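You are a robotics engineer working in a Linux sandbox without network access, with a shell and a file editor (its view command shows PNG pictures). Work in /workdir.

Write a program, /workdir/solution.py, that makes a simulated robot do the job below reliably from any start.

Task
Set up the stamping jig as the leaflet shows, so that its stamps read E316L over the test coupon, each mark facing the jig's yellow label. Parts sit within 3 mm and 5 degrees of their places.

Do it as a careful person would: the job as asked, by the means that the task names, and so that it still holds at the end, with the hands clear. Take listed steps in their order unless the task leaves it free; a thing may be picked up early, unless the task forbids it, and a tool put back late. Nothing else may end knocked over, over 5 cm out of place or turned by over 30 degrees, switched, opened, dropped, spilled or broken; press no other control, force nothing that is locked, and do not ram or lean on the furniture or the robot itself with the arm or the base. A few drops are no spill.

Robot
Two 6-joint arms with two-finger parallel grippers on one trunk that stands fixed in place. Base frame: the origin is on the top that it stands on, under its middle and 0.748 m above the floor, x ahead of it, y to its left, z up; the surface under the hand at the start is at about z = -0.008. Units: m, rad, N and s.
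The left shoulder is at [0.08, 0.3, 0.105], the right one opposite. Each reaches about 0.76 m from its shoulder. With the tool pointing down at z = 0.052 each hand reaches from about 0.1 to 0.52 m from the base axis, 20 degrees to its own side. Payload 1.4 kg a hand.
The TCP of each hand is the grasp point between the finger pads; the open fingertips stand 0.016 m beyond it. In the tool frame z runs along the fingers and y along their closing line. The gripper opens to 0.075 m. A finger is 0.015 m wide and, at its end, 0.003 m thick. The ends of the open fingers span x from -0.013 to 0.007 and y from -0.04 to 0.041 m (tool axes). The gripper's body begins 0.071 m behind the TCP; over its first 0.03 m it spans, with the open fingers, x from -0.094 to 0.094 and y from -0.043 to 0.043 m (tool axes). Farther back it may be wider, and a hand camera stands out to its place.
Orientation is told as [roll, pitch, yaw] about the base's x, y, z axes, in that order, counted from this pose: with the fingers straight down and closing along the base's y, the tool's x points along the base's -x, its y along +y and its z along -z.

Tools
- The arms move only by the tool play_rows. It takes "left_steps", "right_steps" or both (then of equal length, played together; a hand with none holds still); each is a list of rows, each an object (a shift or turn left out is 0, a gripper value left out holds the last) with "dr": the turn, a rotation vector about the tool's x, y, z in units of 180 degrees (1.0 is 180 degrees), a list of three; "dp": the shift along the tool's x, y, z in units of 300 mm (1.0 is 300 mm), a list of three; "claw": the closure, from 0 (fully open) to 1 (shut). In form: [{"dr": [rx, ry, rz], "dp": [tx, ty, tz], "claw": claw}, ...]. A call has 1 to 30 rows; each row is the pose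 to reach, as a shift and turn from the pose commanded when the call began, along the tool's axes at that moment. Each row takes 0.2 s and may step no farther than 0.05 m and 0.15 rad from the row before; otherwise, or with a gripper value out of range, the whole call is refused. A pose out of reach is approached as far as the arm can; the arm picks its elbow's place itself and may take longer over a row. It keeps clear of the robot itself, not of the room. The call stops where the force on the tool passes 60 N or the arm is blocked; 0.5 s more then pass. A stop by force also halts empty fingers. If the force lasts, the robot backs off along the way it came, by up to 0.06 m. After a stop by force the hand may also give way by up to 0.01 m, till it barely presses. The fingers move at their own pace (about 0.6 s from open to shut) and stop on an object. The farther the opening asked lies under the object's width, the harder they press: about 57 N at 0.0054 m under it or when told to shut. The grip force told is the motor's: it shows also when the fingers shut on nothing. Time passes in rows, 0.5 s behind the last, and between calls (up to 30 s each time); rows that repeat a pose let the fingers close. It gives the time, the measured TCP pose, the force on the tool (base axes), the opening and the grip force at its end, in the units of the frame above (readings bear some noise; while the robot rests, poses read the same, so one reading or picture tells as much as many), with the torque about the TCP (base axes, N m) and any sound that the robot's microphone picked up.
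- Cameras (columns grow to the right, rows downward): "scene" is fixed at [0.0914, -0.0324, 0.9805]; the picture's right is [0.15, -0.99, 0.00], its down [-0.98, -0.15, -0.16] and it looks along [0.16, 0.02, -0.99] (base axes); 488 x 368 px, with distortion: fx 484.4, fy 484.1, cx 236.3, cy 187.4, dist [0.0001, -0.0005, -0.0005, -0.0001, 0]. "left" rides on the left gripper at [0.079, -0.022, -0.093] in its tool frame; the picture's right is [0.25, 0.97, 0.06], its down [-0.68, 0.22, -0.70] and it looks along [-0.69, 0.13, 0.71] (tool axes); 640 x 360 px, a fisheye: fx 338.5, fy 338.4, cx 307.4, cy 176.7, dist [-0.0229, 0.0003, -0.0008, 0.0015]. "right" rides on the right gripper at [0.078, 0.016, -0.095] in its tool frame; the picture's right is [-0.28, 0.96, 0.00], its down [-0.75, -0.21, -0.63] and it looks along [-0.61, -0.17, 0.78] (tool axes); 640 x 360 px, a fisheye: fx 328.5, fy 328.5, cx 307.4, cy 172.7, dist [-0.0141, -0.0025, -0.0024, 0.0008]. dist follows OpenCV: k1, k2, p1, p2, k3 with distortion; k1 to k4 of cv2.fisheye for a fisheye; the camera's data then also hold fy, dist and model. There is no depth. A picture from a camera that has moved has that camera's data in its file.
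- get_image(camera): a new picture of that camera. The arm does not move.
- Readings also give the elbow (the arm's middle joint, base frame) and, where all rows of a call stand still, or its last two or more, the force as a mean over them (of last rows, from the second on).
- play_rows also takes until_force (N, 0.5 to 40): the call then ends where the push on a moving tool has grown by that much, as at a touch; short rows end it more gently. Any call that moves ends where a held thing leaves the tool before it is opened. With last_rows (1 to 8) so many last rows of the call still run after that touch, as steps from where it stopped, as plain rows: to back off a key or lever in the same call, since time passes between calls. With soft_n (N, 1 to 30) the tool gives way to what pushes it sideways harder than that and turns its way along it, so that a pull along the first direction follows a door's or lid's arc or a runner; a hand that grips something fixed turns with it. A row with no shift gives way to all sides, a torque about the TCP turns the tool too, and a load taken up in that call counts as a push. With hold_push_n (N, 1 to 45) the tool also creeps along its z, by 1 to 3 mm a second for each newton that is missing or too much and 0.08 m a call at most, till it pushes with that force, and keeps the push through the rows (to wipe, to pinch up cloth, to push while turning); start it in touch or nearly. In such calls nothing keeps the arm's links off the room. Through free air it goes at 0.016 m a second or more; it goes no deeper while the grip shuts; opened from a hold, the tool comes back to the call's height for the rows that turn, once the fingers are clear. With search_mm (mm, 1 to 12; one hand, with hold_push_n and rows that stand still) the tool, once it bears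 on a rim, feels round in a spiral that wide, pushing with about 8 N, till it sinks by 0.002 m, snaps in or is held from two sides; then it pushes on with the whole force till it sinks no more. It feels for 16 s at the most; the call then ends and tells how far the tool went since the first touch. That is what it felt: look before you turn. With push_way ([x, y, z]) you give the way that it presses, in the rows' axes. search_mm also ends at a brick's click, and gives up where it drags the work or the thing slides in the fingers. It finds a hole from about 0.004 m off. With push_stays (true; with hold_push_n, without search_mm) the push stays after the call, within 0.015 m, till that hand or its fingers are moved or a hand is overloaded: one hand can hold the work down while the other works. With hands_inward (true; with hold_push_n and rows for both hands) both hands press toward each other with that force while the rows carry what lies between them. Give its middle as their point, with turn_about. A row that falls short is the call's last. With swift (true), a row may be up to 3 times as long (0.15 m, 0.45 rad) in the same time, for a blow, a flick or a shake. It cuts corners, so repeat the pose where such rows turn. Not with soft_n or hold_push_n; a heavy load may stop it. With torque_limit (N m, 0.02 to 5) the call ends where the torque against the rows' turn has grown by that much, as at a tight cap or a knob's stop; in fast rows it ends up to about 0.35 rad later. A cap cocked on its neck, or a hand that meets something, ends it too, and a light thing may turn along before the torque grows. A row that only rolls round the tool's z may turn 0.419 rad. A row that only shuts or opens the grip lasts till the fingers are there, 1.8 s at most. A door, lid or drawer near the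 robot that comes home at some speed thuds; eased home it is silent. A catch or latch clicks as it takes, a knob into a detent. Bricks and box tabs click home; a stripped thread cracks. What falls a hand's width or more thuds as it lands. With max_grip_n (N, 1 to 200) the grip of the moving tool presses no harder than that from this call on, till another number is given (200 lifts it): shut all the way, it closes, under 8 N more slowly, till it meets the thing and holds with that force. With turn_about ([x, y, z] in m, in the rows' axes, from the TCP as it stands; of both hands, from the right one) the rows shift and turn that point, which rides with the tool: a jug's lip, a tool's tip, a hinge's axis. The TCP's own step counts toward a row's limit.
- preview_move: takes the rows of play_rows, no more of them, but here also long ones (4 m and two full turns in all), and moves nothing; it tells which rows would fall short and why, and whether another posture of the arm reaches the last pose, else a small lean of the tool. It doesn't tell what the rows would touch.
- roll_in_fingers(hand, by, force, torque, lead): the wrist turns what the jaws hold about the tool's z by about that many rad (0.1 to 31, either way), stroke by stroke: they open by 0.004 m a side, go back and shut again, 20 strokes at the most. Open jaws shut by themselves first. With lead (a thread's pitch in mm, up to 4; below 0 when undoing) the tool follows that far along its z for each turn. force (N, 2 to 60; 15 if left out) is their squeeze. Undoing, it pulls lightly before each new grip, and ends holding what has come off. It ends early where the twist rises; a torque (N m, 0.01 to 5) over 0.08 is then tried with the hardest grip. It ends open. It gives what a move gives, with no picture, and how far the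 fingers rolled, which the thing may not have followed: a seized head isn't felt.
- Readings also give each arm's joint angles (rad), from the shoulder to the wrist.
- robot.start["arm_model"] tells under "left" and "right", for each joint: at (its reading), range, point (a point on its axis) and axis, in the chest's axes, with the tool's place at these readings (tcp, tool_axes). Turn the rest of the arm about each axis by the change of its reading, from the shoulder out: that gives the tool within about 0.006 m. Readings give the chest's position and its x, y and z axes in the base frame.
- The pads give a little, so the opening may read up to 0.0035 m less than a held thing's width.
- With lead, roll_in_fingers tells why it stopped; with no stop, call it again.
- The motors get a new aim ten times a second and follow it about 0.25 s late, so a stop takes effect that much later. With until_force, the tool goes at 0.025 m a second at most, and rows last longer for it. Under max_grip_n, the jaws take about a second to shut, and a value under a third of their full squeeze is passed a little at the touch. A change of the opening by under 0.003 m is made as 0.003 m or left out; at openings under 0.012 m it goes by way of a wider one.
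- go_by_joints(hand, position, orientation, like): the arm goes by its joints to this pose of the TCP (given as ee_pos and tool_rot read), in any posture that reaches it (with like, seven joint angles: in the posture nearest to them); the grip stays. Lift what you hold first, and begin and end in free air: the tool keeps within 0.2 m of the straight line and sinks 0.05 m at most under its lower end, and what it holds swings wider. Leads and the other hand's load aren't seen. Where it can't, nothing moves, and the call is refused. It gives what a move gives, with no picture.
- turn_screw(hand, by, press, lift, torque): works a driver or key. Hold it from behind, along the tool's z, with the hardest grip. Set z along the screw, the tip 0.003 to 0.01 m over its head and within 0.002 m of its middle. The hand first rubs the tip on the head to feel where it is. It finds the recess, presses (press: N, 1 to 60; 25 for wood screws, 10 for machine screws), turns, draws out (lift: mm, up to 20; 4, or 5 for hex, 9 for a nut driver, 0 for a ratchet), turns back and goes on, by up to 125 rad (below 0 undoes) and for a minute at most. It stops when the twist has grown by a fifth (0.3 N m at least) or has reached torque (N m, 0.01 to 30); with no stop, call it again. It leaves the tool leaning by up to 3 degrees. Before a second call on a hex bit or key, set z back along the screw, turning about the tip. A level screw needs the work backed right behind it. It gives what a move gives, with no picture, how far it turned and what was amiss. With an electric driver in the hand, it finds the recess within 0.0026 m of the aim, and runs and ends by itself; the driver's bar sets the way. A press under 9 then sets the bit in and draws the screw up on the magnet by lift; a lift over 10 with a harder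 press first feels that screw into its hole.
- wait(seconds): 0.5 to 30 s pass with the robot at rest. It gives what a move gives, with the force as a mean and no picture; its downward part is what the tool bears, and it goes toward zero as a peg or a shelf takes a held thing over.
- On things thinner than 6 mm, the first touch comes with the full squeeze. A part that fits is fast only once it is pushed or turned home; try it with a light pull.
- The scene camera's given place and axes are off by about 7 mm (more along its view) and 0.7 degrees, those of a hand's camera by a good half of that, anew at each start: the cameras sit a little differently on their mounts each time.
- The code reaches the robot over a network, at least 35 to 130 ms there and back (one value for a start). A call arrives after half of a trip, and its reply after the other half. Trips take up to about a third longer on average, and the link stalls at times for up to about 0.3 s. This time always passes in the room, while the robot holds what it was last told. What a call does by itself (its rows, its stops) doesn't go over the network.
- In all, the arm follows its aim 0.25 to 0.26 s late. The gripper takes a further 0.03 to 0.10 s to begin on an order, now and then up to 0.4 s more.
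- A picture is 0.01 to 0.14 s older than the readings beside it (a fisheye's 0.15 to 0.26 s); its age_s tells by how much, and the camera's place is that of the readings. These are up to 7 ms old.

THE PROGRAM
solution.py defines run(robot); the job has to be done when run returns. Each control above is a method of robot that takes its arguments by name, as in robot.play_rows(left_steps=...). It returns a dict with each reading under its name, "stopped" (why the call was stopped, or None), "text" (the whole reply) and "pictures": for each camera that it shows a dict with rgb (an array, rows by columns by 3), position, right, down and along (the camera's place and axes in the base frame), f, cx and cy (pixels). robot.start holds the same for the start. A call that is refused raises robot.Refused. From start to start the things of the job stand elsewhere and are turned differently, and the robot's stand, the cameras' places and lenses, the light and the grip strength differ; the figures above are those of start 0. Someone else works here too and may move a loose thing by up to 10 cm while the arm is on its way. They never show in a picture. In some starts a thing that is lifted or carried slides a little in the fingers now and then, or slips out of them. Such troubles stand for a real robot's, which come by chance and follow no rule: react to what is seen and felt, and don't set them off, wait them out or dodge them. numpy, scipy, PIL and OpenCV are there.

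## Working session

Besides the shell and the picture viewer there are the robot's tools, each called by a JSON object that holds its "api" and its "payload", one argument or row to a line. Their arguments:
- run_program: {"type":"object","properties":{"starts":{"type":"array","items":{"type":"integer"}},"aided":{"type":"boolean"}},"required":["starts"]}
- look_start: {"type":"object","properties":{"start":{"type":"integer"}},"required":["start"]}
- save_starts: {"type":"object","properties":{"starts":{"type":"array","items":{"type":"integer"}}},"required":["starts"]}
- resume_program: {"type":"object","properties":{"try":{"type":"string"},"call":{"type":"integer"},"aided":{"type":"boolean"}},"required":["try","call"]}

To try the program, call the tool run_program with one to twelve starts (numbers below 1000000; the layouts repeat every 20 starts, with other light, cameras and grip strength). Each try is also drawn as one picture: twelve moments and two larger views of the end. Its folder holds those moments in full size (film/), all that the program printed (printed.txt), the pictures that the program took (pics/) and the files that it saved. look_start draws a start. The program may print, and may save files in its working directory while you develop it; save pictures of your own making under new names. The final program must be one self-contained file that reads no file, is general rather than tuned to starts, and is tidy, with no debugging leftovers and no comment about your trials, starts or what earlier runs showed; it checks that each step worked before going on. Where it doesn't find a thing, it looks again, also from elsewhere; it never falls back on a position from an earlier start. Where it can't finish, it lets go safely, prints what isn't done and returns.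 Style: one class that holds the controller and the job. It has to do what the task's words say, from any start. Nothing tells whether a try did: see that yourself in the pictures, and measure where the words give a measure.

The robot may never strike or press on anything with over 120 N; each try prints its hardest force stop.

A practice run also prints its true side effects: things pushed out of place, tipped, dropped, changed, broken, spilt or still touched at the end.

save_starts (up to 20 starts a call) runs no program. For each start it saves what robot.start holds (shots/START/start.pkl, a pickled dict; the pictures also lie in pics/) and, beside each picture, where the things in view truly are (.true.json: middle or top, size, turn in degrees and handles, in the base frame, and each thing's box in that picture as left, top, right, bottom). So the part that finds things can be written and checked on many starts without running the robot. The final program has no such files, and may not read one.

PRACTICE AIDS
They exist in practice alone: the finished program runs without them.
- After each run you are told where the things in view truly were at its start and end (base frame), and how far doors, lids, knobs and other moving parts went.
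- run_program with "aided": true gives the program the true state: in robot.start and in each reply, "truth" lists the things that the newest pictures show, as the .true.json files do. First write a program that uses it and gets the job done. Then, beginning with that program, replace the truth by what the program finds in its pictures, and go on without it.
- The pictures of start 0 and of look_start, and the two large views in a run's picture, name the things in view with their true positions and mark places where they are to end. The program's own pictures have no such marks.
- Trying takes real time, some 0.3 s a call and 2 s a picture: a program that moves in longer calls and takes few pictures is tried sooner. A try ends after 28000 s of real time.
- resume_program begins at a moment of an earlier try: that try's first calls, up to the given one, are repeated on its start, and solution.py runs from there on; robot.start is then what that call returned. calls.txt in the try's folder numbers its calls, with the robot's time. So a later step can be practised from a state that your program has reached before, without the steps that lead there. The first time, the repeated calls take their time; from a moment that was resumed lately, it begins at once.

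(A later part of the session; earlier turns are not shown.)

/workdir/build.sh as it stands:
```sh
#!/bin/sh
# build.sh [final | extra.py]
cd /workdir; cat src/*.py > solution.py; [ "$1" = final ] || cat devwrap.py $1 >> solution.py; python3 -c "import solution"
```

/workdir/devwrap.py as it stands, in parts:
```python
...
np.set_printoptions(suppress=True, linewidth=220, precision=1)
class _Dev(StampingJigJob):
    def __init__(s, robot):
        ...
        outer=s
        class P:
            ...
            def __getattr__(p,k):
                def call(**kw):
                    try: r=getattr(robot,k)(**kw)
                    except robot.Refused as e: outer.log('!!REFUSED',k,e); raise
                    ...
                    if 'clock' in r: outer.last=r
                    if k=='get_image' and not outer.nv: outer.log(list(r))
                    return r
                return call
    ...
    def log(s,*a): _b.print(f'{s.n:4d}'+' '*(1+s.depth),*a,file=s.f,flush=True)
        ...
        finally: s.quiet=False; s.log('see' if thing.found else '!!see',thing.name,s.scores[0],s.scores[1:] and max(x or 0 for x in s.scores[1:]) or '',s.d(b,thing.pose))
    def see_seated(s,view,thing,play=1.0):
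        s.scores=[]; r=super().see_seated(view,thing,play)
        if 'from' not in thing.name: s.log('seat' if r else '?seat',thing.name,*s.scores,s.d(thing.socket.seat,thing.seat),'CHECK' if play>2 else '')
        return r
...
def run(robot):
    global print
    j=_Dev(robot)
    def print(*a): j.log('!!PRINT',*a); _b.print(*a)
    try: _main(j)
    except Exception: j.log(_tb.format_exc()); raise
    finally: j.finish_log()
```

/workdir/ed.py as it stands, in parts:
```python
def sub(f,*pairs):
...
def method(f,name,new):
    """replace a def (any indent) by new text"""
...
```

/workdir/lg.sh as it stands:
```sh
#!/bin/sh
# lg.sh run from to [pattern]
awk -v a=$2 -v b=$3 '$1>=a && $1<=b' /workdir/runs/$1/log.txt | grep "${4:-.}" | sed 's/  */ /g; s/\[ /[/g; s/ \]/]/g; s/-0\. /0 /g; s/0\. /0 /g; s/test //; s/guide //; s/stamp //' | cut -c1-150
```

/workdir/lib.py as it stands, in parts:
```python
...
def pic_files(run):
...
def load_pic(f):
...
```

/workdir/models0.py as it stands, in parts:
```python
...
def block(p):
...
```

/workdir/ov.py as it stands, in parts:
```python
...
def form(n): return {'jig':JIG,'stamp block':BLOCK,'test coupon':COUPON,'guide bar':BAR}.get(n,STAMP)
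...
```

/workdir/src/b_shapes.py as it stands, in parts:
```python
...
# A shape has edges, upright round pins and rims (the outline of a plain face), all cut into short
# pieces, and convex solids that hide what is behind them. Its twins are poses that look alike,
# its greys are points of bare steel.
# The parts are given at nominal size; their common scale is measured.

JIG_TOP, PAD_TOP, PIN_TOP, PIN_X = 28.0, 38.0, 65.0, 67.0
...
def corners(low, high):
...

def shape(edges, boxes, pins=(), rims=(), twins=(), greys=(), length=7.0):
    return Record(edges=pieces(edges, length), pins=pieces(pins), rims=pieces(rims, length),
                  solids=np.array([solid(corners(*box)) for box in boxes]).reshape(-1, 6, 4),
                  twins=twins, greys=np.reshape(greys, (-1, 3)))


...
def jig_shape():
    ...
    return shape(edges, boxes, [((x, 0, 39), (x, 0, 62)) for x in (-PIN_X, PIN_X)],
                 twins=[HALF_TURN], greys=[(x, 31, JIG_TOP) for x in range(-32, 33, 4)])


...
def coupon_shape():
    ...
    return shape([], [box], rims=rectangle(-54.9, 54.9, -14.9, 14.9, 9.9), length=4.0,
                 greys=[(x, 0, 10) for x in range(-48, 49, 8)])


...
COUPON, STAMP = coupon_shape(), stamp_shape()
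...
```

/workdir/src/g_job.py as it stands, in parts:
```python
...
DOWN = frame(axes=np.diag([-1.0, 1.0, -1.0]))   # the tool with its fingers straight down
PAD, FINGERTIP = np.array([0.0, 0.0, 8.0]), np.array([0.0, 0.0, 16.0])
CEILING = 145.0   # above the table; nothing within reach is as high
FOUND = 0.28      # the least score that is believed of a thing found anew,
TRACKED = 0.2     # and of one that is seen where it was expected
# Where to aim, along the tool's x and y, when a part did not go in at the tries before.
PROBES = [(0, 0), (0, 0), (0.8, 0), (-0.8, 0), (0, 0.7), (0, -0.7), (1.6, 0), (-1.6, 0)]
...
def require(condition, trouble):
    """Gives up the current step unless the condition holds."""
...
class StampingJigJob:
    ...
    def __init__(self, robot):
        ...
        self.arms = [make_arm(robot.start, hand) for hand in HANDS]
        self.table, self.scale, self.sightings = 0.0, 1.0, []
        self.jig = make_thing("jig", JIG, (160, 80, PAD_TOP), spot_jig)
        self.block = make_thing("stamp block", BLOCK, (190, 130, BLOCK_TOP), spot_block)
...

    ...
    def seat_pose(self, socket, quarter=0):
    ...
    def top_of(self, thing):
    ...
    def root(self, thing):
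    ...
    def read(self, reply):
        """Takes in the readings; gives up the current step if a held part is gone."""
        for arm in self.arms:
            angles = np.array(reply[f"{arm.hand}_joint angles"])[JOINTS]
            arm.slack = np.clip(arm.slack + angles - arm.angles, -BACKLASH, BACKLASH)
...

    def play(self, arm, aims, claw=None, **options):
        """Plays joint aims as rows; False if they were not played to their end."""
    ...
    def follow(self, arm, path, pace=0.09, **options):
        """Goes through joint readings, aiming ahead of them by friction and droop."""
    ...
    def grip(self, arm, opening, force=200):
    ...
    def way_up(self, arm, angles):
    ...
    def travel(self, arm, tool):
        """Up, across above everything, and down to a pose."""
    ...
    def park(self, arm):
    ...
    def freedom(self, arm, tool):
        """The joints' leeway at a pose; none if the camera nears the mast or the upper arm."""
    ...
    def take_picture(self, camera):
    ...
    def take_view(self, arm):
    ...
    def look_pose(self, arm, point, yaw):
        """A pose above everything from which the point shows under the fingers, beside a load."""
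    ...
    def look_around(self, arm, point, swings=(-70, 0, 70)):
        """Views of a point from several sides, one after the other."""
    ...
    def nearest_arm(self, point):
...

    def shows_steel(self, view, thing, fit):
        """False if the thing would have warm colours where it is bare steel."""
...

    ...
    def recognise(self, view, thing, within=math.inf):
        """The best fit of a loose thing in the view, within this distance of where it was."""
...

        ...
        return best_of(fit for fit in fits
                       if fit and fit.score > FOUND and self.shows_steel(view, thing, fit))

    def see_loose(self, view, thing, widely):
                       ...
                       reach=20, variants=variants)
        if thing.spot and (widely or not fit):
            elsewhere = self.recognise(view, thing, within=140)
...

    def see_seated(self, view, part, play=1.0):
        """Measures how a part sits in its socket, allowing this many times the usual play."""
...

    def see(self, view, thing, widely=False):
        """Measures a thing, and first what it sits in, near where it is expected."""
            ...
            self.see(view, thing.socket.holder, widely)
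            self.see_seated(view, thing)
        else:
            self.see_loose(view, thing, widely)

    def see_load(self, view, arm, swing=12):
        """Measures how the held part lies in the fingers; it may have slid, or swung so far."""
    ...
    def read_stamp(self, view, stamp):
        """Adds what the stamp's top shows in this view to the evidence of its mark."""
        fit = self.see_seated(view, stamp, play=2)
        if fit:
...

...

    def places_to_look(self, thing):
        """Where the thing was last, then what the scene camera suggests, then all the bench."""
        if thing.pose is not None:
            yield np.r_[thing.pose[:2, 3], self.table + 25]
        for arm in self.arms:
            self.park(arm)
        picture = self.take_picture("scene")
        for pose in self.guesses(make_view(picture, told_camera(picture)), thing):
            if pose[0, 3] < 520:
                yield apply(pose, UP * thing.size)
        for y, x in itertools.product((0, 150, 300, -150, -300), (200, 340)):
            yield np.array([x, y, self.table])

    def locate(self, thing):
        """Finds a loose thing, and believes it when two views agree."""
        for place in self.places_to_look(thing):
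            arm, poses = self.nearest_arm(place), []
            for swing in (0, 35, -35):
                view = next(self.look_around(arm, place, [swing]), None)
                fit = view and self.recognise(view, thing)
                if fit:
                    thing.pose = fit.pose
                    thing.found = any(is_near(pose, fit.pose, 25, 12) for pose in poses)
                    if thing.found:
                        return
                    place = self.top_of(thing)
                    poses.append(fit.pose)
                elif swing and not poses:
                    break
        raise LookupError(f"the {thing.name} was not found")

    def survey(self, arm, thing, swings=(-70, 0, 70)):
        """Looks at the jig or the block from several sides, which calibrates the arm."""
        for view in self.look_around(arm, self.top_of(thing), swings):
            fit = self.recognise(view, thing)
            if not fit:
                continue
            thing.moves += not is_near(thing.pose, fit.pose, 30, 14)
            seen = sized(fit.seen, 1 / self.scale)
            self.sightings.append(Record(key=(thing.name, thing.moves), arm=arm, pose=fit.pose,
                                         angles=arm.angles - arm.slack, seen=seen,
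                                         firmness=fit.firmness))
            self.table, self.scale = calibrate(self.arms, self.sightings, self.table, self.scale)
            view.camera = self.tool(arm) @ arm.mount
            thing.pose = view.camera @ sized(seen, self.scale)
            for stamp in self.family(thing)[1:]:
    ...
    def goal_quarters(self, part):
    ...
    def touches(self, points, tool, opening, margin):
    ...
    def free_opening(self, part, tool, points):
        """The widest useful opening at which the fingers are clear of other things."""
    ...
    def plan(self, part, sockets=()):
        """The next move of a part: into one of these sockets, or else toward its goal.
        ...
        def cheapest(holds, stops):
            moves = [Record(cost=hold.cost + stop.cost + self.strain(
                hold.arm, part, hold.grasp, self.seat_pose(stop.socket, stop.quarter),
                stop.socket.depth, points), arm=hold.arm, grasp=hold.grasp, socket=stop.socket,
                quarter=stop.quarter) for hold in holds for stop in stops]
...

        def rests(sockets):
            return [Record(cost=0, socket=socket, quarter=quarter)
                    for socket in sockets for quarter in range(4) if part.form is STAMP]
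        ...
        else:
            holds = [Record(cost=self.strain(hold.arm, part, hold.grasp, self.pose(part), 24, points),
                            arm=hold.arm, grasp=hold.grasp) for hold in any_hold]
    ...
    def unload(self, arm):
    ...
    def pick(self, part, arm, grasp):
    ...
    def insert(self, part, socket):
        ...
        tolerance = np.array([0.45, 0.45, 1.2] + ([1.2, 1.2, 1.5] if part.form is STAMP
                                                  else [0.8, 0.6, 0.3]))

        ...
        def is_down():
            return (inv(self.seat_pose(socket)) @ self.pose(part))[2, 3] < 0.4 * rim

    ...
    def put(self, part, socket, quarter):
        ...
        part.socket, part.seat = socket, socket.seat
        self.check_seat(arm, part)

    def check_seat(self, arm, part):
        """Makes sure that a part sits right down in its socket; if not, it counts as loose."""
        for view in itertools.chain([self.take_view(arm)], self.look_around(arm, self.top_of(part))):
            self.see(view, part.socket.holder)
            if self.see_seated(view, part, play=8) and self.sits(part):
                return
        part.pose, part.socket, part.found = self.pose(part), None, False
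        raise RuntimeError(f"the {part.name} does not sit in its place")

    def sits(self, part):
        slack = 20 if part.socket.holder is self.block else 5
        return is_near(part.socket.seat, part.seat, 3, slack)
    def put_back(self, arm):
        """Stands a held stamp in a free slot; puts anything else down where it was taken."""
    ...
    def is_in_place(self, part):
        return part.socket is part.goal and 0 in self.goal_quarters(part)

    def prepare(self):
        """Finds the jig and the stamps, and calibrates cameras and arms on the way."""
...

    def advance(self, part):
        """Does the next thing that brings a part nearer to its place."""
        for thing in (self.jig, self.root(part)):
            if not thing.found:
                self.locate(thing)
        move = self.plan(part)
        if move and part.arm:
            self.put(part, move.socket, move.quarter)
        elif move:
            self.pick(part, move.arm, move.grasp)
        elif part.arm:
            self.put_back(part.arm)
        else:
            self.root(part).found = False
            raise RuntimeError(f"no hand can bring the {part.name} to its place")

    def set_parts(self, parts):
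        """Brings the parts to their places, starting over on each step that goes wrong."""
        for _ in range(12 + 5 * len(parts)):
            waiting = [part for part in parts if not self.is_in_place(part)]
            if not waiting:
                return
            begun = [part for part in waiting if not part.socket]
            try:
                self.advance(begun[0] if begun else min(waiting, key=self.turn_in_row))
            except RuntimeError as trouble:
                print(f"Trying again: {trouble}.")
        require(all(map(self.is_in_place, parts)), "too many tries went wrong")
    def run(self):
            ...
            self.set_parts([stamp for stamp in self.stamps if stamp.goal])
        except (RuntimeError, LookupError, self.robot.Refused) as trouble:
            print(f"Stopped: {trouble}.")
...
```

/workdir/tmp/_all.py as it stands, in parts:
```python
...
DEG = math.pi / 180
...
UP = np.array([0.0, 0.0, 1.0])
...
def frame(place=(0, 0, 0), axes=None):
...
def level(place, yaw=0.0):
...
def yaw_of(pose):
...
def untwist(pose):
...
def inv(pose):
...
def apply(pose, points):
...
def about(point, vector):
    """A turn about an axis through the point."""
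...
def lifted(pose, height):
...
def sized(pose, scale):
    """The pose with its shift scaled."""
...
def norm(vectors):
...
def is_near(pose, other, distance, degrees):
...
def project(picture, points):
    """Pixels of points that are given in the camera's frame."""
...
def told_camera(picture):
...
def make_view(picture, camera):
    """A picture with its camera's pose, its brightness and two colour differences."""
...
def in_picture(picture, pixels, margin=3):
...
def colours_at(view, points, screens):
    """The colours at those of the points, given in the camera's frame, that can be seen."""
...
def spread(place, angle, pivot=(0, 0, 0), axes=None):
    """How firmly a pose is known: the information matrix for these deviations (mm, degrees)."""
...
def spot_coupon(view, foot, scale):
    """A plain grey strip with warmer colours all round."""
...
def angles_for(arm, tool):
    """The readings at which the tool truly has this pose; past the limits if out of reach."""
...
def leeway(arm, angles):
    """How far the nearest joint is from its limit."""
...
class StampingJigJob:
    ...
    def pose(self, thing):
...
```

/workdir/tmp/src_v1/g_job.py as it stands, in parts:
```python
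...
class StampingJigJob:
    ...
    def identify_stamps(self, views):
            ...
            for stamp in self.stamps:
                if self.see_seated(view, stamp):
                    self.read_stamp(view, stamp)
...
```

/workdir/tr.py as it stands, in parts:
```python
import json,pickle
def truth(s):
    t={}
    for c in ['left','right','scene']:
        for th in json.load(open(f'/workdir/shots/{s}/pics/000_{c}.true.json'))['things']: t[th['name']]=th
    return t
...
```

```bash
cd /workdir && python3 ov.py '011_start0' 4 2 "296:stamp 1" "298:stamp 1" "300:stamp 1" "302:stamp 1" && cp tmp/a.png tmp/b.png && python3 - <<'E'
from lib import *
P=pic_files('runs/011_start3'); Q=pic_files('runs/011_start12')
a=cv2.imread(P[384])[::-1,::-1]; k=[i for i in sorted(Q) if 'scene' in Q[i]]; print(k)
b=cv2.imread(Q[k[2]])[:360]; pic=load_pic(Q[k[2]]); v=make_view(pic,told_camera(pic))
for g in spot_coupon(v,2,1.02): print(g.score,g.pose[:3,3])
c=cv2.imread(P[382])[::-1,::-1][:,100:532]
cv2.imwrite('tmp/a.png',np.vstack([np.hstack([a,c,b]),cv2.imread('tmp/b.png')]))
E
grep "see jig" runs/011_start3/log.txt | awk '{gsub(/[\[\]]/," "); if ($NF>1.5||$NF<-1.5) print}' | head
```

```text
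[7, 32, 46]
0.14959726 [300.  117.5   2. ]
0.122760326 [ 457.5 -510.     2. ]
0.12127204 [ 387.5 -427.5    2. ]
0.09972387 [577.5 205.    2. ]
 251   see jig 0.31 0.32  -0.1  1.1  2.9  0.2 -0.7 -2.  
```

View /workdir/tmp/a.png

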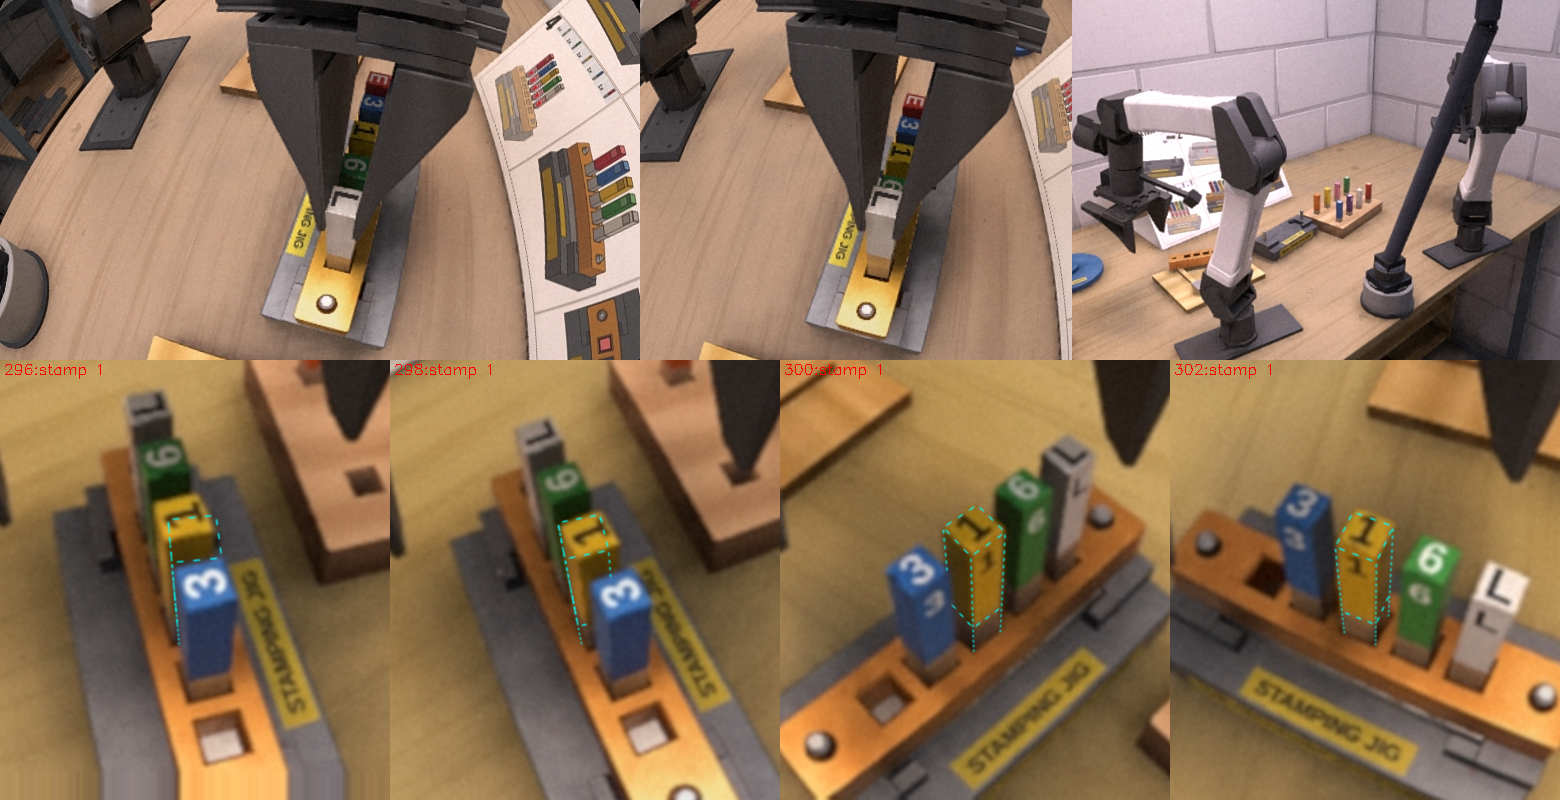

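```bash
cd /workdir && rm -f $(ls runs/011_start3/pics/* | awk -F/ '{split($NF,a,"_"); if (a[1]+0>1500) print}') && python3 - <<'E'
import glob
n=len([f for f in glob.glob('/workdir/runs/011_start3/pics/*.png') if '/000_' not in f])
L=open('/workdir/runs/011_start3/calls.txt').readlines(); idx=[i for i,l in enumerate(L) if 'get_image' in l]
open('/workdir/runs/011_start3/calls.txt','w').writelines(L[:idx[n-1]+1])
E
for r in 011_start0 011_start6 011_start3; do ./lg.sh $r 0 400 'settle\|LOWER' | awk '/settle/{printf "%s ",$4} /LOWER/{printf "[%s %s] ",$3,$4}'; echo; done; ./lg.sh 011_start3 100 154 | head -24; ./lg.sh 011_start6 0 400 'CHECK$\|!!\|?'; ./lg.sh 011_start0 0 290 'CHECK$\|!!\|?';
```

```text
0 2 2 [BLOCKED coupon] 1 1 3 [BLOCKED coupon] 1 2 [BLOCKED coupon] 10 [in coupon] 1 1 5 2 2 [in bar] 1 1 4 4 [in L] 1 0 3 3 [in 3] 1 1 3 2 [in 6] 1 1 1 3 [in 1] 
1 2 17 14 4 6 [BLOCKED coupon] 5 11 6 [in coupon] 4 2 1 3 [in bar] 1 1 6 [in 6] 1 0 5 3 [in L] 1 1 3 3 [in 1] 2 3 1 [in 3] 0 2 2 3 [in E] 
1 0 2 [BLOCKED coupon] 1 [in coupon] 0 1 1 10 13 19 [in bar] 1 2 0 [in E] 1 0 2 1 [in 1] 2 1 1 [in 1] 2 2 3 8 [in E] 3 2 2 [in 3] 1 1 2 [in 6] 1 0 0 2 [BLOCKED L] 2 [BLOCKED L] 1 [BLOCKED L] 
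 100 load [0.49, 0.49] [-0.6 0.2 -1.2 0.1 -0.1 0.2] foot [-0.7 0.1 -1.2] open 31.2
 100 plan bar ('left', 1.8, 'pins', 2, 'tilt', 0, 'k', -2) 0.0
 100 PUT bar pins
 103 see jig 0.54 0.53 [-1.8 2.3 -0.3 -0.2 0.3 0.1]
 103 load [0.46, 0.45] [0 0 -0.2 0.1 0.1 0.] foot [0 -0.1 -0.2] open 31.2
 105 see jig 0.43 0.57 [2.2 -2.7 -2.2 -1.3 -0.9 0.]
 105 load [0.54, 0.55] [0.3 0 -0.4 0 0.2 -0.] foot [0.3 0 -0.4] open 31.2
 107 settle True 1 [2.5 0.9 2.6 0.3 -0.5 -0.2] -> [0 0.5 -0.2 -0.1 0.4 -0.] droop [-1. -19. -18. 8. 21. -0.] [4. 8. 7. 5. 7. 6.]
 108 see jig 0.47 [-0.7 0.3 2.8 0.8 0.8 -0.3]
 108 load [0.53, 0.53] [0 0 0 0 0.1 -0.] foot [0 0 0.] open 31.2
 118 settle True 10 [-0.3 1.1 -3. -0.9 -0.2 0.3] -> [0 0.4 -1.4 -0.9 -0.4 0.1] droop [-1. -25. -18. 9. 21. -1.] [4. 11. 7. 5. 7. 6.]
 119 see jig 0.53 [-0.3 -0.4 0.1 0.3 0.1 0.2]
 119 load [0.54, 0.54] [-0.1 0 0 0 0 -0.] foot [-0.1 0 0.] open 31.2
 132 settle True 13 [0.3 1.1 -1.5 -1.2 -0.4 -0.] -> [0.1 0 0.2 -1.2 -0.6 0.] droop [-1. -25. -18. 13. 21. -1.] [4. 12. 7. 6. 7. 6.]
 133 see jig 0.49 [0.1 0.5 0.4 0.3 0 -0.]
 133 load [0.53, 0.54] [0 0 0.1 0 0 0.] foot [-0.1 0 0.1] open 31.2
 152 settle True 19 [0.2 -0.1 -0.2 -1.5 -0.5 0.] -> [-0.1 0.2 -0.2 -1.4 -0.5 0.] droop [-1. -26. -18. 13. 22. -0.] [4. 13. 7. 6. 7. 6.]
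 153 see jig 0.52 [-0.1 -0.2 -0.1 0 0 0.]
 153 load [0.54, 0.53] [0 0 0 0 0 -0.] foot [0 0 -0.] open 31.2
 154 LOWER in bar [0 0.4 31.2 -1.4 -0.5 -0.] -> [-0.7 0 3.1 -1.4 -0.3 -0.] F -1.0
 149 seat coupon 0.53 [-0.2 -0.1 -0.4 -0.1 0.1 -0.2] CHECK
 190 seat bar 0.42 [-0.2 -0.7 0.1 -2.4 0.3 -0.1] CHECK
 223 seat 6 0.43 [0 -0.3 0.8 0.5 0.1 0.3] CHECK
 258 seat L 0.32 [0.5 -7.3 -2.4 3.7 -5.2 5.9] CHECK
 260 seat L 0.43 [-0.9 -0.7 1. -0.1 0.4 -1.7] CHECK
 293 seat 1 0.47 [1.6 8.3 0.4 -2. 4.3 -1.1] CHECK
 296 seat 1 0.36 [-0.8 -1.2 4.2 1.4 -0.2 -1.5] CHECK
 298 seat 1 0.42 [0.6 -1.5 2.4 0.1 -0.1 1.2] CHECK
 330 seat 3 0.4 [-0.1 -0.4 1.3 0.3 0.3 0.2] CHECK
 363 seat E 0.49 [0.9 -1.7 -1. -0.4 5.3 2.9] CHECK
 366 seat E 0.37 [0 0.2 2.9 1.5 0 1.2] CHECK
 114 seat coupon 0.53 [-0.2 -0.1 0.5 0.6 0.2 -0.2] CHECK
 158 seat bar 0.44 [-0.2 0.6 0.5 2.5 0 0.1] CHECK
 165 ?seat L 0.2 [-0.3 0.1 0 0.1 0.1 0.] 
 194 seat L 0.34 [-1. 1.3 2.4 0.7 -0.4 -0.1] CHECK
 227 seat 3 0.31 [0.7 -0.7 3.2 -0.1 0.5 -0.8] CHECK
 230 seat 3 0.41 [0.3 8.1 0.7 -3.6 -0.4 0.5] CHECK
 232 seat 3 0.43 [-0.1 0 0.8 0.4 -0.9 -1.2] CHECK
 265 seat 6 0.43 [-0.1 0.4 0.9 0.8 -0.8 1.] CHECK
```

```bash
cd /workdir && ./lg.sh 011_start0 55 112 'load\|LOWER\|see\|calib'; ./lg.sh 011_start6 20 146 'load\|LOWER\|calib'; python3 -c "
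from tr import *
for s in (0,3,6,12): print(s,truth(s)['test coupon']['size'],truth(s)['stamping jig base']['size'],truth(s)['stamp block']['size'],truth(s)['stamping jig base']['foot_top_z'])"; ./lg.sh 011_start0 0 55 calib
```

```text
 56 see coupon 0.57 0.57 [-1.5 -1.4 2.8 0.1 0.2 -0.1]
 58 see coupon 0.39 [-1.7 0.4 0.5 -0.3 0.2 -0.1]
 63 load [0.37, 0.41] [0.4 0.3 0.6 0.1 1. 0.3] foot [0.7 0.2 0.9] open 28.4
 66 see jig 0.48 0.49 [-1.8 3. -1.1 0.2 0.4 0.]
 66 load [0.46, 0.51] [-0.1 0 0.3 0.1 -0.1 0.2] foot [-0.1 -0.1 0.2] open 28.4
 68 see jig 0.47 0.47 [0.8 0.2 1.6 0 -0.2 0.]
 68 load [0.39, 0.39] [0.1 0.1 -0.2 0 0 -0.1] foot [0.1 0.1 -0.2] open 28.4
 72 see jig 0.4 [-0.5 -0.2 0.4 -0.1 -0.1 0.1]
 72 load [0.5, 0.53] [0.1 0 -0.2 0 -0.2 -0.2] foot [0 0 -0.3] open 28.4
 73 LOWER BLOCKED coupon [0.5 0.3 12.6 -0.1 0.1 0.2] -> [2.3 -0.8 7. -0.4 -0.5 0.] F 2.5
 75 see jig 0.44 0.44 [-1.5 -0.5 -0.9 0.1 0.3 -0.]
 75 load [0.31, 0.44] [0.5 0 0.3 0 -2.3 -0.2] foot [-0.3 0.1 -0.2] open 28.3
 78 see jig 0.44 [-0.9 -0.2 -0.1 0.1 -0.3 -0.2]
 78 load [0.56, 0.56] [0 0 -0.1 0 -0.2 0.] foot [-0.1 0 -0.2] open 28.3
 80 see jig 0.43 [-0.3 -0.2 0.1 0 0.1 0.1]
 80 load [0.55, 0.55] [0 0 0 0 0 -0.] foot [0 0 -0.] open 28.3
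 84 see jig 0.42 [0.5 0.4 -0.1 0 -0.1 -0.]
 84 load [0.55, 0.55] [0 0 0 0 0 -0.] foot [0 0 0.] open 28.3
 85 LOWER BLOCKED coupon [-0.6 -0.5 11.9 0.1 0.4 -0.1] -> [-1.8 -1.4 7.1 -0.2 0.9 -0.1] F 4.3
 87 see jig 0.42 0.43 [0.3 -0.1 0.5 0 0.1 -0.1]
 87 load [0.27, 0.49] [-1.7 0.1 0.1 -0.1 3.2 -0.2] foot [-0.6 0.2 0.9] open 28.3
 90 see jig 0.4 [0.9 0 0.6 -0.1 -0.1 0.2]
 90 load [0.47, 0.48] [0.1 -0.1 -0.3 -0.1 0.2 -0.] foot [0.1 -0.1 -0.2] open 28.3
 93 see jig 0.43 [0.2 -0.3 0 -0.1 -0.2 -0.]
 93 load [0.47, 0.46] [0 0 -0.1 0 0.1 -0.] foot [0.1 0 -0.1] open 28.3
 94 LOWER BLOCKED coupon [-1.4 0.3 12.9 0.2 0.6 0.] -> [-2.4 0.5 7.5 -0.1 0.6 0.] F 3.8
 96 see jig 0.43 0.44 [-0.3 0.2 -0.6 0.1 0.3 -0.]
 96 load [0.33, 0.47] [-0.5 0.1 -0.2 0 2.4 0.1] foot [0.3 0.1 0.4] open 28.3
 108 see jig 0.37 [0.2 0.2 0.2 -0.1 -0.2 0.2]
 108 load [0.43, 0.44] [0 0 0 -0.1 0.2 -0.1] foot [0.1 0 0.1] open 28.3
 109 LOWER in coupon [1. -0.6 13.5 0.1 0.7 -0.2] -> [0.6 -0.1 0.8 0.3 0.9 -0.2] F 0.5
 110 load [0.59, 0.6] [0.1 -0.1 -0.2 -0.1 0 -0.2] foot [0.1 0 -0.3] open 28.3
 28 calib -1.9 0.94 [1.8 -0.8 -0.9 -2.5 2.2 -0.2]
 41 calib -1.7 0.94 [1.8 -0.6 -1.2 -2.4 2.1 -0.4]
 62 load [0.41, 0.5] [0 -0.1 -2. -0.1 1.4 0.4] foot [0.4 -0.2 -1.6] open 27.5
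 65 load [0.5, 0.54] [0.7 -0.1 0.4 0 -0.7 -0.] foot [0.6 -0.1 0.2] open 27.5
 68 load [0.32, 0.33] [-0.1 -0.1 -0.7 0 -0.1 0.4] foot [-0.1 -0.2 -0.7] open 27.5
 87 load [0.36, 0.42] [0 0 0.4 0.1 -0.2 -0.1] foot [-0.1 0 0.3] open 27.5
 102 load [0.37, 0.43] [0 0.2 0.8 0 0.5 -0.4] foot [0.2 0.3 1.] open 27.5
 107 load [0.44, 0.45] [0 0 0 0 0.3 -0.] foot [0.1 0.1 0.] open 27.5
 114 load [0.41, 0.43] [-0.1 0 0.1 0 -0.1 -0.1] foot [-0.1 0 0.1] open 27.5
 115 LOWER BLOCKED coupon [-0.3 -0.2 12. -0.3 0.4 0.2] -> [-0.2 -0.1 4.8 0.2 0.5 0.3] F 1.9
 117 load [0.22, 0.53] [0.5 0 0.6 0 -4.9 0.1] foot [-0.8 0 -0.9] open 27.5
 124 load [0.42, 0.43] [0 0.1 0.3 0 -0.2 -0.2] foot [-0.1 0.1 0.2] open 27.5
 136 load [0.41, 0.42] [-0.2 0.1 0.2 0 -0.1 -0.] foot [-0.2 0.1 0.2] open 27.5
 143 load [0.43, 0.43] [0 0 0.1 0 0 0.1] foot [0 0 0.1] open 27.5
 144 LOWER in coupon [-0.3 -0.4 13.1 0 0.3 -0.3] -> [-0.6 0.4 0.5 0.3 0.4 -0.3] F -1.6
 145 load [0.47, 0.48] [0.1 0 -0.1 0 -0.1 -0.1] foot [0.1 0.1 -0.1] open 27.5
0 [0.106, 0.029, 0.01] [0.154, 0.077, 0.062] [0.183, 0.125, 0.029] [-0.008, 0.054]
3 [0.114, 0.031, 0.01] [0.166, 0.083, 0.068] [0.197, 0.135, 0.031] [-0.003, 0.065]
6 [0.103, 0.028, 0.009] [0.149, 0.075, 0.061] [0.177, 0.121, 0.028] [-0.002, 0.058]
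12 [0.112, 0.031, 0.01] [0.163, 0.081, 0.066] [0.193, 0.132, 0.031] [-0.007, 0.059]
 20 calib -8.8 0.969 [0 0.3 -1.3 0.3 3.4 0.6]
 29 calib -11.7 0.972 [-1.2 0.5 -1. 0.6 2.3 1.9]
 42 calib -11.3 0.972 [-1.2 1. -1.8 1. 2. 2.]
```

```bash
cd /workdir && python3 - <<'E'
from ed import *
sub('b_shapes.py',
'''Its twins are poses that look alike,
# its greys are points of bare steel.
''','''Its twins are poses that look alike.
# Its greys are points of bare steel, its warms are points on the label or the wood around.
''',
'rims=(), twins=(), greys=(), length=7.0):','rims=(), twins=(), greys=(), warms=(), length=7.0):',
'greys=np.reshape(greys, (-1, 3)))','greys=np.reshape(greys, (-1, 3)), warms=np.reshape(warms, (-1, 3)))',
'greys=[(x, 31, JIG_TOP) for x in range(-32, 33, 4)])','greys=[(x, 31, JIG_TOP) for x in range(-32, 33, 4)],\n                 warms=[(x, -31, JIG_TOP) for x in range(-32, 33, 4)])',
'''for x in range(-48, 49, 8)])''','''for x in range(-48, 49, 8)],
                 warms=[(x, y, -3) for x in range(-48, 49, 8) for y in (-25, 25)])''')
method('g_job.py','shows_steel','''
    def has_colours(self, view, thing, fit):
        """False if the view shows that the thing's warm and grey points are not so."""
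        screens = self.screens(view, [thing])
        seen = [colours_at(view, apply(fit.seen, points * self.scale), screens) + 10
                for points in (thing.form.warms, thing.form.greys)]
        if min(map(len, seen)) < 5:
            return True
        warm, grey = (np.median(rgb[:, 0] / rgb[:, 2]) for rgb in seen)
        return warm > 1.1 * grey
''')
method('g_job.py','see_seated','''
    def see_seated(self, view, part, maybe_high=False):
        """Measures how a part sits in its socket: right down, or maybe caught higher up."""
        if part.socket.holder is self.block:
            place, angle = (0.9, 0.9, 6 if maybe_high else 0.7), (2, 2, 4)
        elif part.form is STAMP:
            place, angle = (0.4, 0.4, 6 if maybe_high else 0.7), (0.7, 0.7, 1.5)
        elif maybe_high:
            place, angle = (1.5, 1, 5), (5 if part.form is COUPON else 1, 4, 1)
        else:
            place, angle = (0.4, 0.4, 0.3), (0.2, 0.2, 0.3)
        nominal = self.seat_pose(part.socket)
        fit = self.fit(view, [part], nominal, spread(place, angle), reach=16 if maybe_high else 8,
                       variants=[untwist(inv(nominal) @ self.pose(part))])
        if fit:
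            part.seat = sized(inv(self.pose(part.socket.holder)) @ fit.pose, 1 / self.scale)
        return fit
''')
method('g_job.py','places_to_look','''
    def places_to_look(self, thing):
        """Where the thing was last, then what the scene camera suggests, then all the bench."""
        for hint in [thing] + [self.bar] * (thing is self.coupon):
            if hint.pose is not None:
                yield np.r_[hint.pose[:2, 3], self.table + 25]
        for arm in self.arms:
            self.park(arm)
        pictures = self.take_picture("scene"), self.robot.start["pictures"]["scene"]
        guesses = [self.guesses(make_view(picture, told_camera(picture)), thing)
                   for picture in pictures]
        for pose in itertools.chain(*itertools.zip_longest(*guesses)):
            if pose is not None and pose[0, 3] < 520:
                yield apply(pose, UP * thing.size)
        for y, x in itertools.product((0, 150, 300, -150, -300), (200, 340)):
            yield np.array([x, y, self.table])
''')
method('g_job.py','locate','''
    def locate(self, thing):
        """Looks for a loose thing in one place after the other."""
        find = self.find_stamp if thing.form is STAMP else self.find_at
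        visited = []
        for place in self.places_to_look(thing):
            if all(norm(place - other) > 50 for other in visited):
                visited.append(place)
                thing.found = find(self.nearest_arm(place), place, thing)
                if thing.found:
                    return
        raise RuntimeError(f"the {thing.name} was not found")

    def find_at(self, arm, place, thing):
        """Looks for a thing around a place, and believes it when two views agree."""
        poses = []
        for swing in (0, 40, -40):
            view = next(self.look_around(arm, place, [swing]), None)
            fit = view and self.recognise(view, thing)
            if fit:
                thing.pose = fit.pose
                if any(is_near(pose, fit.pose, 15 if self.sightings else 30, 12) for pose in poses):
                    return True
                place = self.top_of(thing)
                poses.append(fit.pose)
            elif swing and not poses:
                break
        return False

    def find_stamp(self, arm, place, stamp):
        return False
''')
method('g_job.py','check_seat','''
    def check_seat(self, arm, part):
        """Makes sure that a part sits right down in its socket."""
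        for view in itertools.chain([self.take_view(arm)], self.look_around(arm, self.top_of(part))):
            self.see(view, part.socket.holder)
            if self.see_seated(view, part, maybe_high=True) and self.sits(part):
                return
        if self.sits(part):   # no view showed it at all
            part.pose, part.socket, part.found = self.pose(part), None, False
        raise RuntimeError(f"the {part.name} does not sit in its place")
''')
method('g_job.py','set_parts','''
    def set_parts(self, parts):
        """Brings the parts to their places, starting over on each step that goes wrong."""
        while waiting := [part for part in parts if not self.is_in_place(part)]:
            require(self.clock < PATIENCE, "too many tries went wrong")
            begun = [part for part in waiting if not part.socket]
            try:
                self.advance(begun[0] if begun else min(waiting, key=self.turn_in_row))
            except RuntimeError as trouble:
                print(f"Trying again: {trouble}.")
''')
method('g_job.py','advance','''
    def advance(self, part):
        """Does the next thing that brings a part nearer to its place."""
        for thing in (self.jig, self.root(self.bar), self.block, self.root(part)):
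            if not thing.found:
                self.locate(thing)
        move = self.plan(part)
        if move:
            pose = self.seat_pose(move.socket, move.quarter) if part.arm else self.pose(part)
            self.mishaps.append(pose @ move.grasp)
            if part.arm:
                self.put(part, move.socket, move.quarter)
            else:
                self.pick(part, move.arm, move.grasp)
            self.mishaps.pop()
        elif part.arm:
            self.put_back(part.arm)
        else:
            self.root(part).found = False
            raise RuntimeError(f"no hand can bring the {part.name} to its place")
''')
method('g_job.py','strain','''
    def strain(self, arm, part, grasp, pose, points, short=0.0):
        """How awkward it is to hold the part at this pose and to lift it out; inf if it can't be.

        The fingers may meet a neighbour when they are less than short above the pose.
        """
        tool, width = pose @ grasp, part.size[1] * self.scale
        room = min(self.freedom(arm, lifted(tool, height)) for height in (0, 34))
        if (room < 0.05 or self.touches(points, tool, width, -2.5)
                or self.touches(points, lifted(tool, short), width, 0.8)):
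            return math.inf
        foot = corners(-part.size / 2, part.size / 2)[::2] * [self.scale, self.scale, 0]
        pixels = project(arm.lens, apply(inv(grasp @ arm.mount), foot))
        return ((norm(tool[:2, 2]) / 0.3) ** 2 + 0.15 / room + self.touches(points, tool, width, 1)
                + 6 / (self.free_opening(part, tool, points) - width)
                + (not in_picture(arm.lens, pixels, 15).all())
                + 1.5 * sum(is_near(tool, mishap, 15, 12) for mishap in self.mishaps))
''')
sub('g_job.py','self.shows_steel(','self.has_colours(',
'''        if thing.spot and (widely or not fit):''','''        if fit and not self.has_colours(view, thing, fit):
            fit = None
        if thing.spot and (widely or not fit):''',
'''            self.see_seated(view, thing)
''','''            self.see_seated(view, thing, maybe_high=not self.sits(thing))
''',
'self.see_seated(view, stamp, play=2)','self.see_seated(view, stamp)',
'FOUND = 0.28 ','FOUND = 0.25 ',
'# Where to aim,','PATIENCE = 2400   # seconds after which no step is begun again\n# Where to aim,',
'''        self.table, self.scale, self.sightings = 0.0, 1.0, []
''','''        self.table, self.scale, self.clock = 0.0, 1.0, 0.0
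        self.sightings = []   # for calibration
        self.mishaps = []     # poses of the tool at which a step did not work
''',
'''        for arm in self.arms:
            angles = np.array(reply''','''        self.clock = reply["clock"]
        for arm in self.arms:
            angles = np.array(reply''',
'''self.seat_pose(stop.socket, stop.quarter),
                stop.socket.depth, points), arm''','''self.seat_pose(stop.socket, stop.quarter),
                points, short=8), arm''',
'self.pose(part), 24, points)','self.pose(part), points)',
'Record(cost=0, socket=socket, quarter=quarter)','Record(cost=socket.holder is self.bar, socket=socket, quarter=quarter)',
'[2, 3] < 0.4 * rim','[2, 3] < max(0.4 * rim, rim - 7)',
'return part.socket is part.goal and 0 in self.goal_quarters(part)','return part.socket is part.goal and self.sits(part) and 0 in self.goal_quarters(part)',
'(RuntimeError, LookupError, self.robot.Refused)','(RuntimeError, self.robot.Refused)',
'else [0.8, 0.6, 0.3])','else [1.3, 0.7, 0.3])')
sub('/workdir/devwrap.py','''def see_seated(s,view,thing,play=1.0):
        s.scores=[]; r=super().see_seated(view,thing,play)''','''def see_seated(s,view,thing,maybe_high=False):
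        s.scores=[]; r=super().see_seated(view,thing,maybe_high)''',"if play>2 else","if maybe_high else",
"                    try: r=getattr(robot,k)(**kw)","                    if outer.n>=MAXCALLS: raise SystemExit('call cap')\n                    try: r=getattr(robot,k)(**kw)",
"class _Dev(","MAXCALLS=750\nclass _Dev(",
"                    if k=='get_image' and not outer.nv: outer.log(list(r))\n","",
"except Exception: j.log(_tb.format_exc()); raise","except Exception as e: j.log(_tb.format_exc()); _b.print('CRASH',repr(e))",
"def print(*a): j.log('!!PRINT',*a); _b.print(*a)","def print(*a): j.log('!!PRINT',*a)")
E
cat > x_drop.py <<'E'
MAXCALLS=260
def _drop(j,st,arm,rng):
    a,b=j.tool(arm),j.seat_pose(j.holes[0]) if j.bar.socket else j.jig.pose
    share=rng.uniform(.15,1); p=a[:3,3]*(1-share)+b[:3,3]*share
    T=j.look_pose(arm,np.r_[p[:2],j.table+150],yaw_of(a@DOWN))
    j.follow(arm,j.way_up(arm,arm.angles)); q=angles_for(arm,frame(np.r_[(p-T[:3,3])[:2],0])@T)
    if leeway(arm,q)<.03: q=angles_for(arm,T)
    q0=arm.angles; n=max(2,int(abs(q-q0).sum()/.09)); path=list(np.linspace(q0,q,n+1)[1:])
    if path[:-2]: j.follow(arm,path[:-2])
    j.unload(arm); j.follow(arm,path[-2:],claw=.6); st.pose=j.tool(arm)@st.held; st.found=False
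def _main(j):
    j.prepare(); rng=np.random.default_rng(int(j.jig.pose[0,3]*100)); first=True
    for st in [s for s in j.stamps if s.goal]:
      try:
        m=j.plan(st,[st.socket]); arm=m.arm; j.pick(st,arm,m.grasp)
        if first:
            first=False
            T=level(np.r_[(j.jig.pose[:2,3]+j.block.pose[:2,3])/2,j.table+215],0)@DOWN@about(PAD,(0,-1.0,0))
            j.log('tilt room',j.freedom(arm,T)); j.travel(arm,T); j.see_load(j.take_view(arm),arm)
            for f in (8,4,2,1):
                j.play(arm,[arm.aim]*6,claw=1,max_grip_n=f); j.log('relax',f,j.last[arm.hand+'_grasp_force'],arm.opening); j.grip(arm,0)
                j.see_load(j.take_view(arm),arm,swing=60); j.log('lean',math.acos(j.pose(st)[2,2])/DEG,apply(inv(st.held),PAD))
        _drop(j,st,arm,rng)
      except RuntimeError as e: j.log('!!',e)
      if st.socket: continue
      j.log('DROPPED',st.name,st.pose[:3,3])
      for v in j.look_around(arm,np.r_[st.pose[:2,3],j.table+25]): j.log('VIEW',st.name)
E
(python3 tplan.py $(seq 0 19) > tmp/p1.txt 2>&1 & python3 tplan.py $(seq 20 39) > tmp/p2.txt 2>&1; wait); cat tmp/p1.txt tmp/p2.txt | grep 'FAIL\|>.*>\|Error\|:[89]\|:1[0-9]'; ./build.sh x_drop.py
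```

```text
3 nl:1 rl:3 1r>s2:5 6r>s6:6 Er>s7:8 Ll:3 El:6 3r>s4:5 1l:3 6r:4* 3l:4* 22
12 nl:1 rl:3 1r>s4:5 Lr:3 6r:5 1l:4 Er:7 3r:8 10
18 nl:1 rl:3 Er>s2:5 Lr>s3:5 6r>s7:5 Lr:3 6r:4 1l:5 3l:6 Er:5 21
32 nl:1 rl:3 Lr:3 3r:9 6r:5 1r:6 El:4 4
38 nl:1 rl:3 1r>s2:5 Lr>s5:5 Lr:3 6l:4 1r:4 3r:6 El:4 12
```

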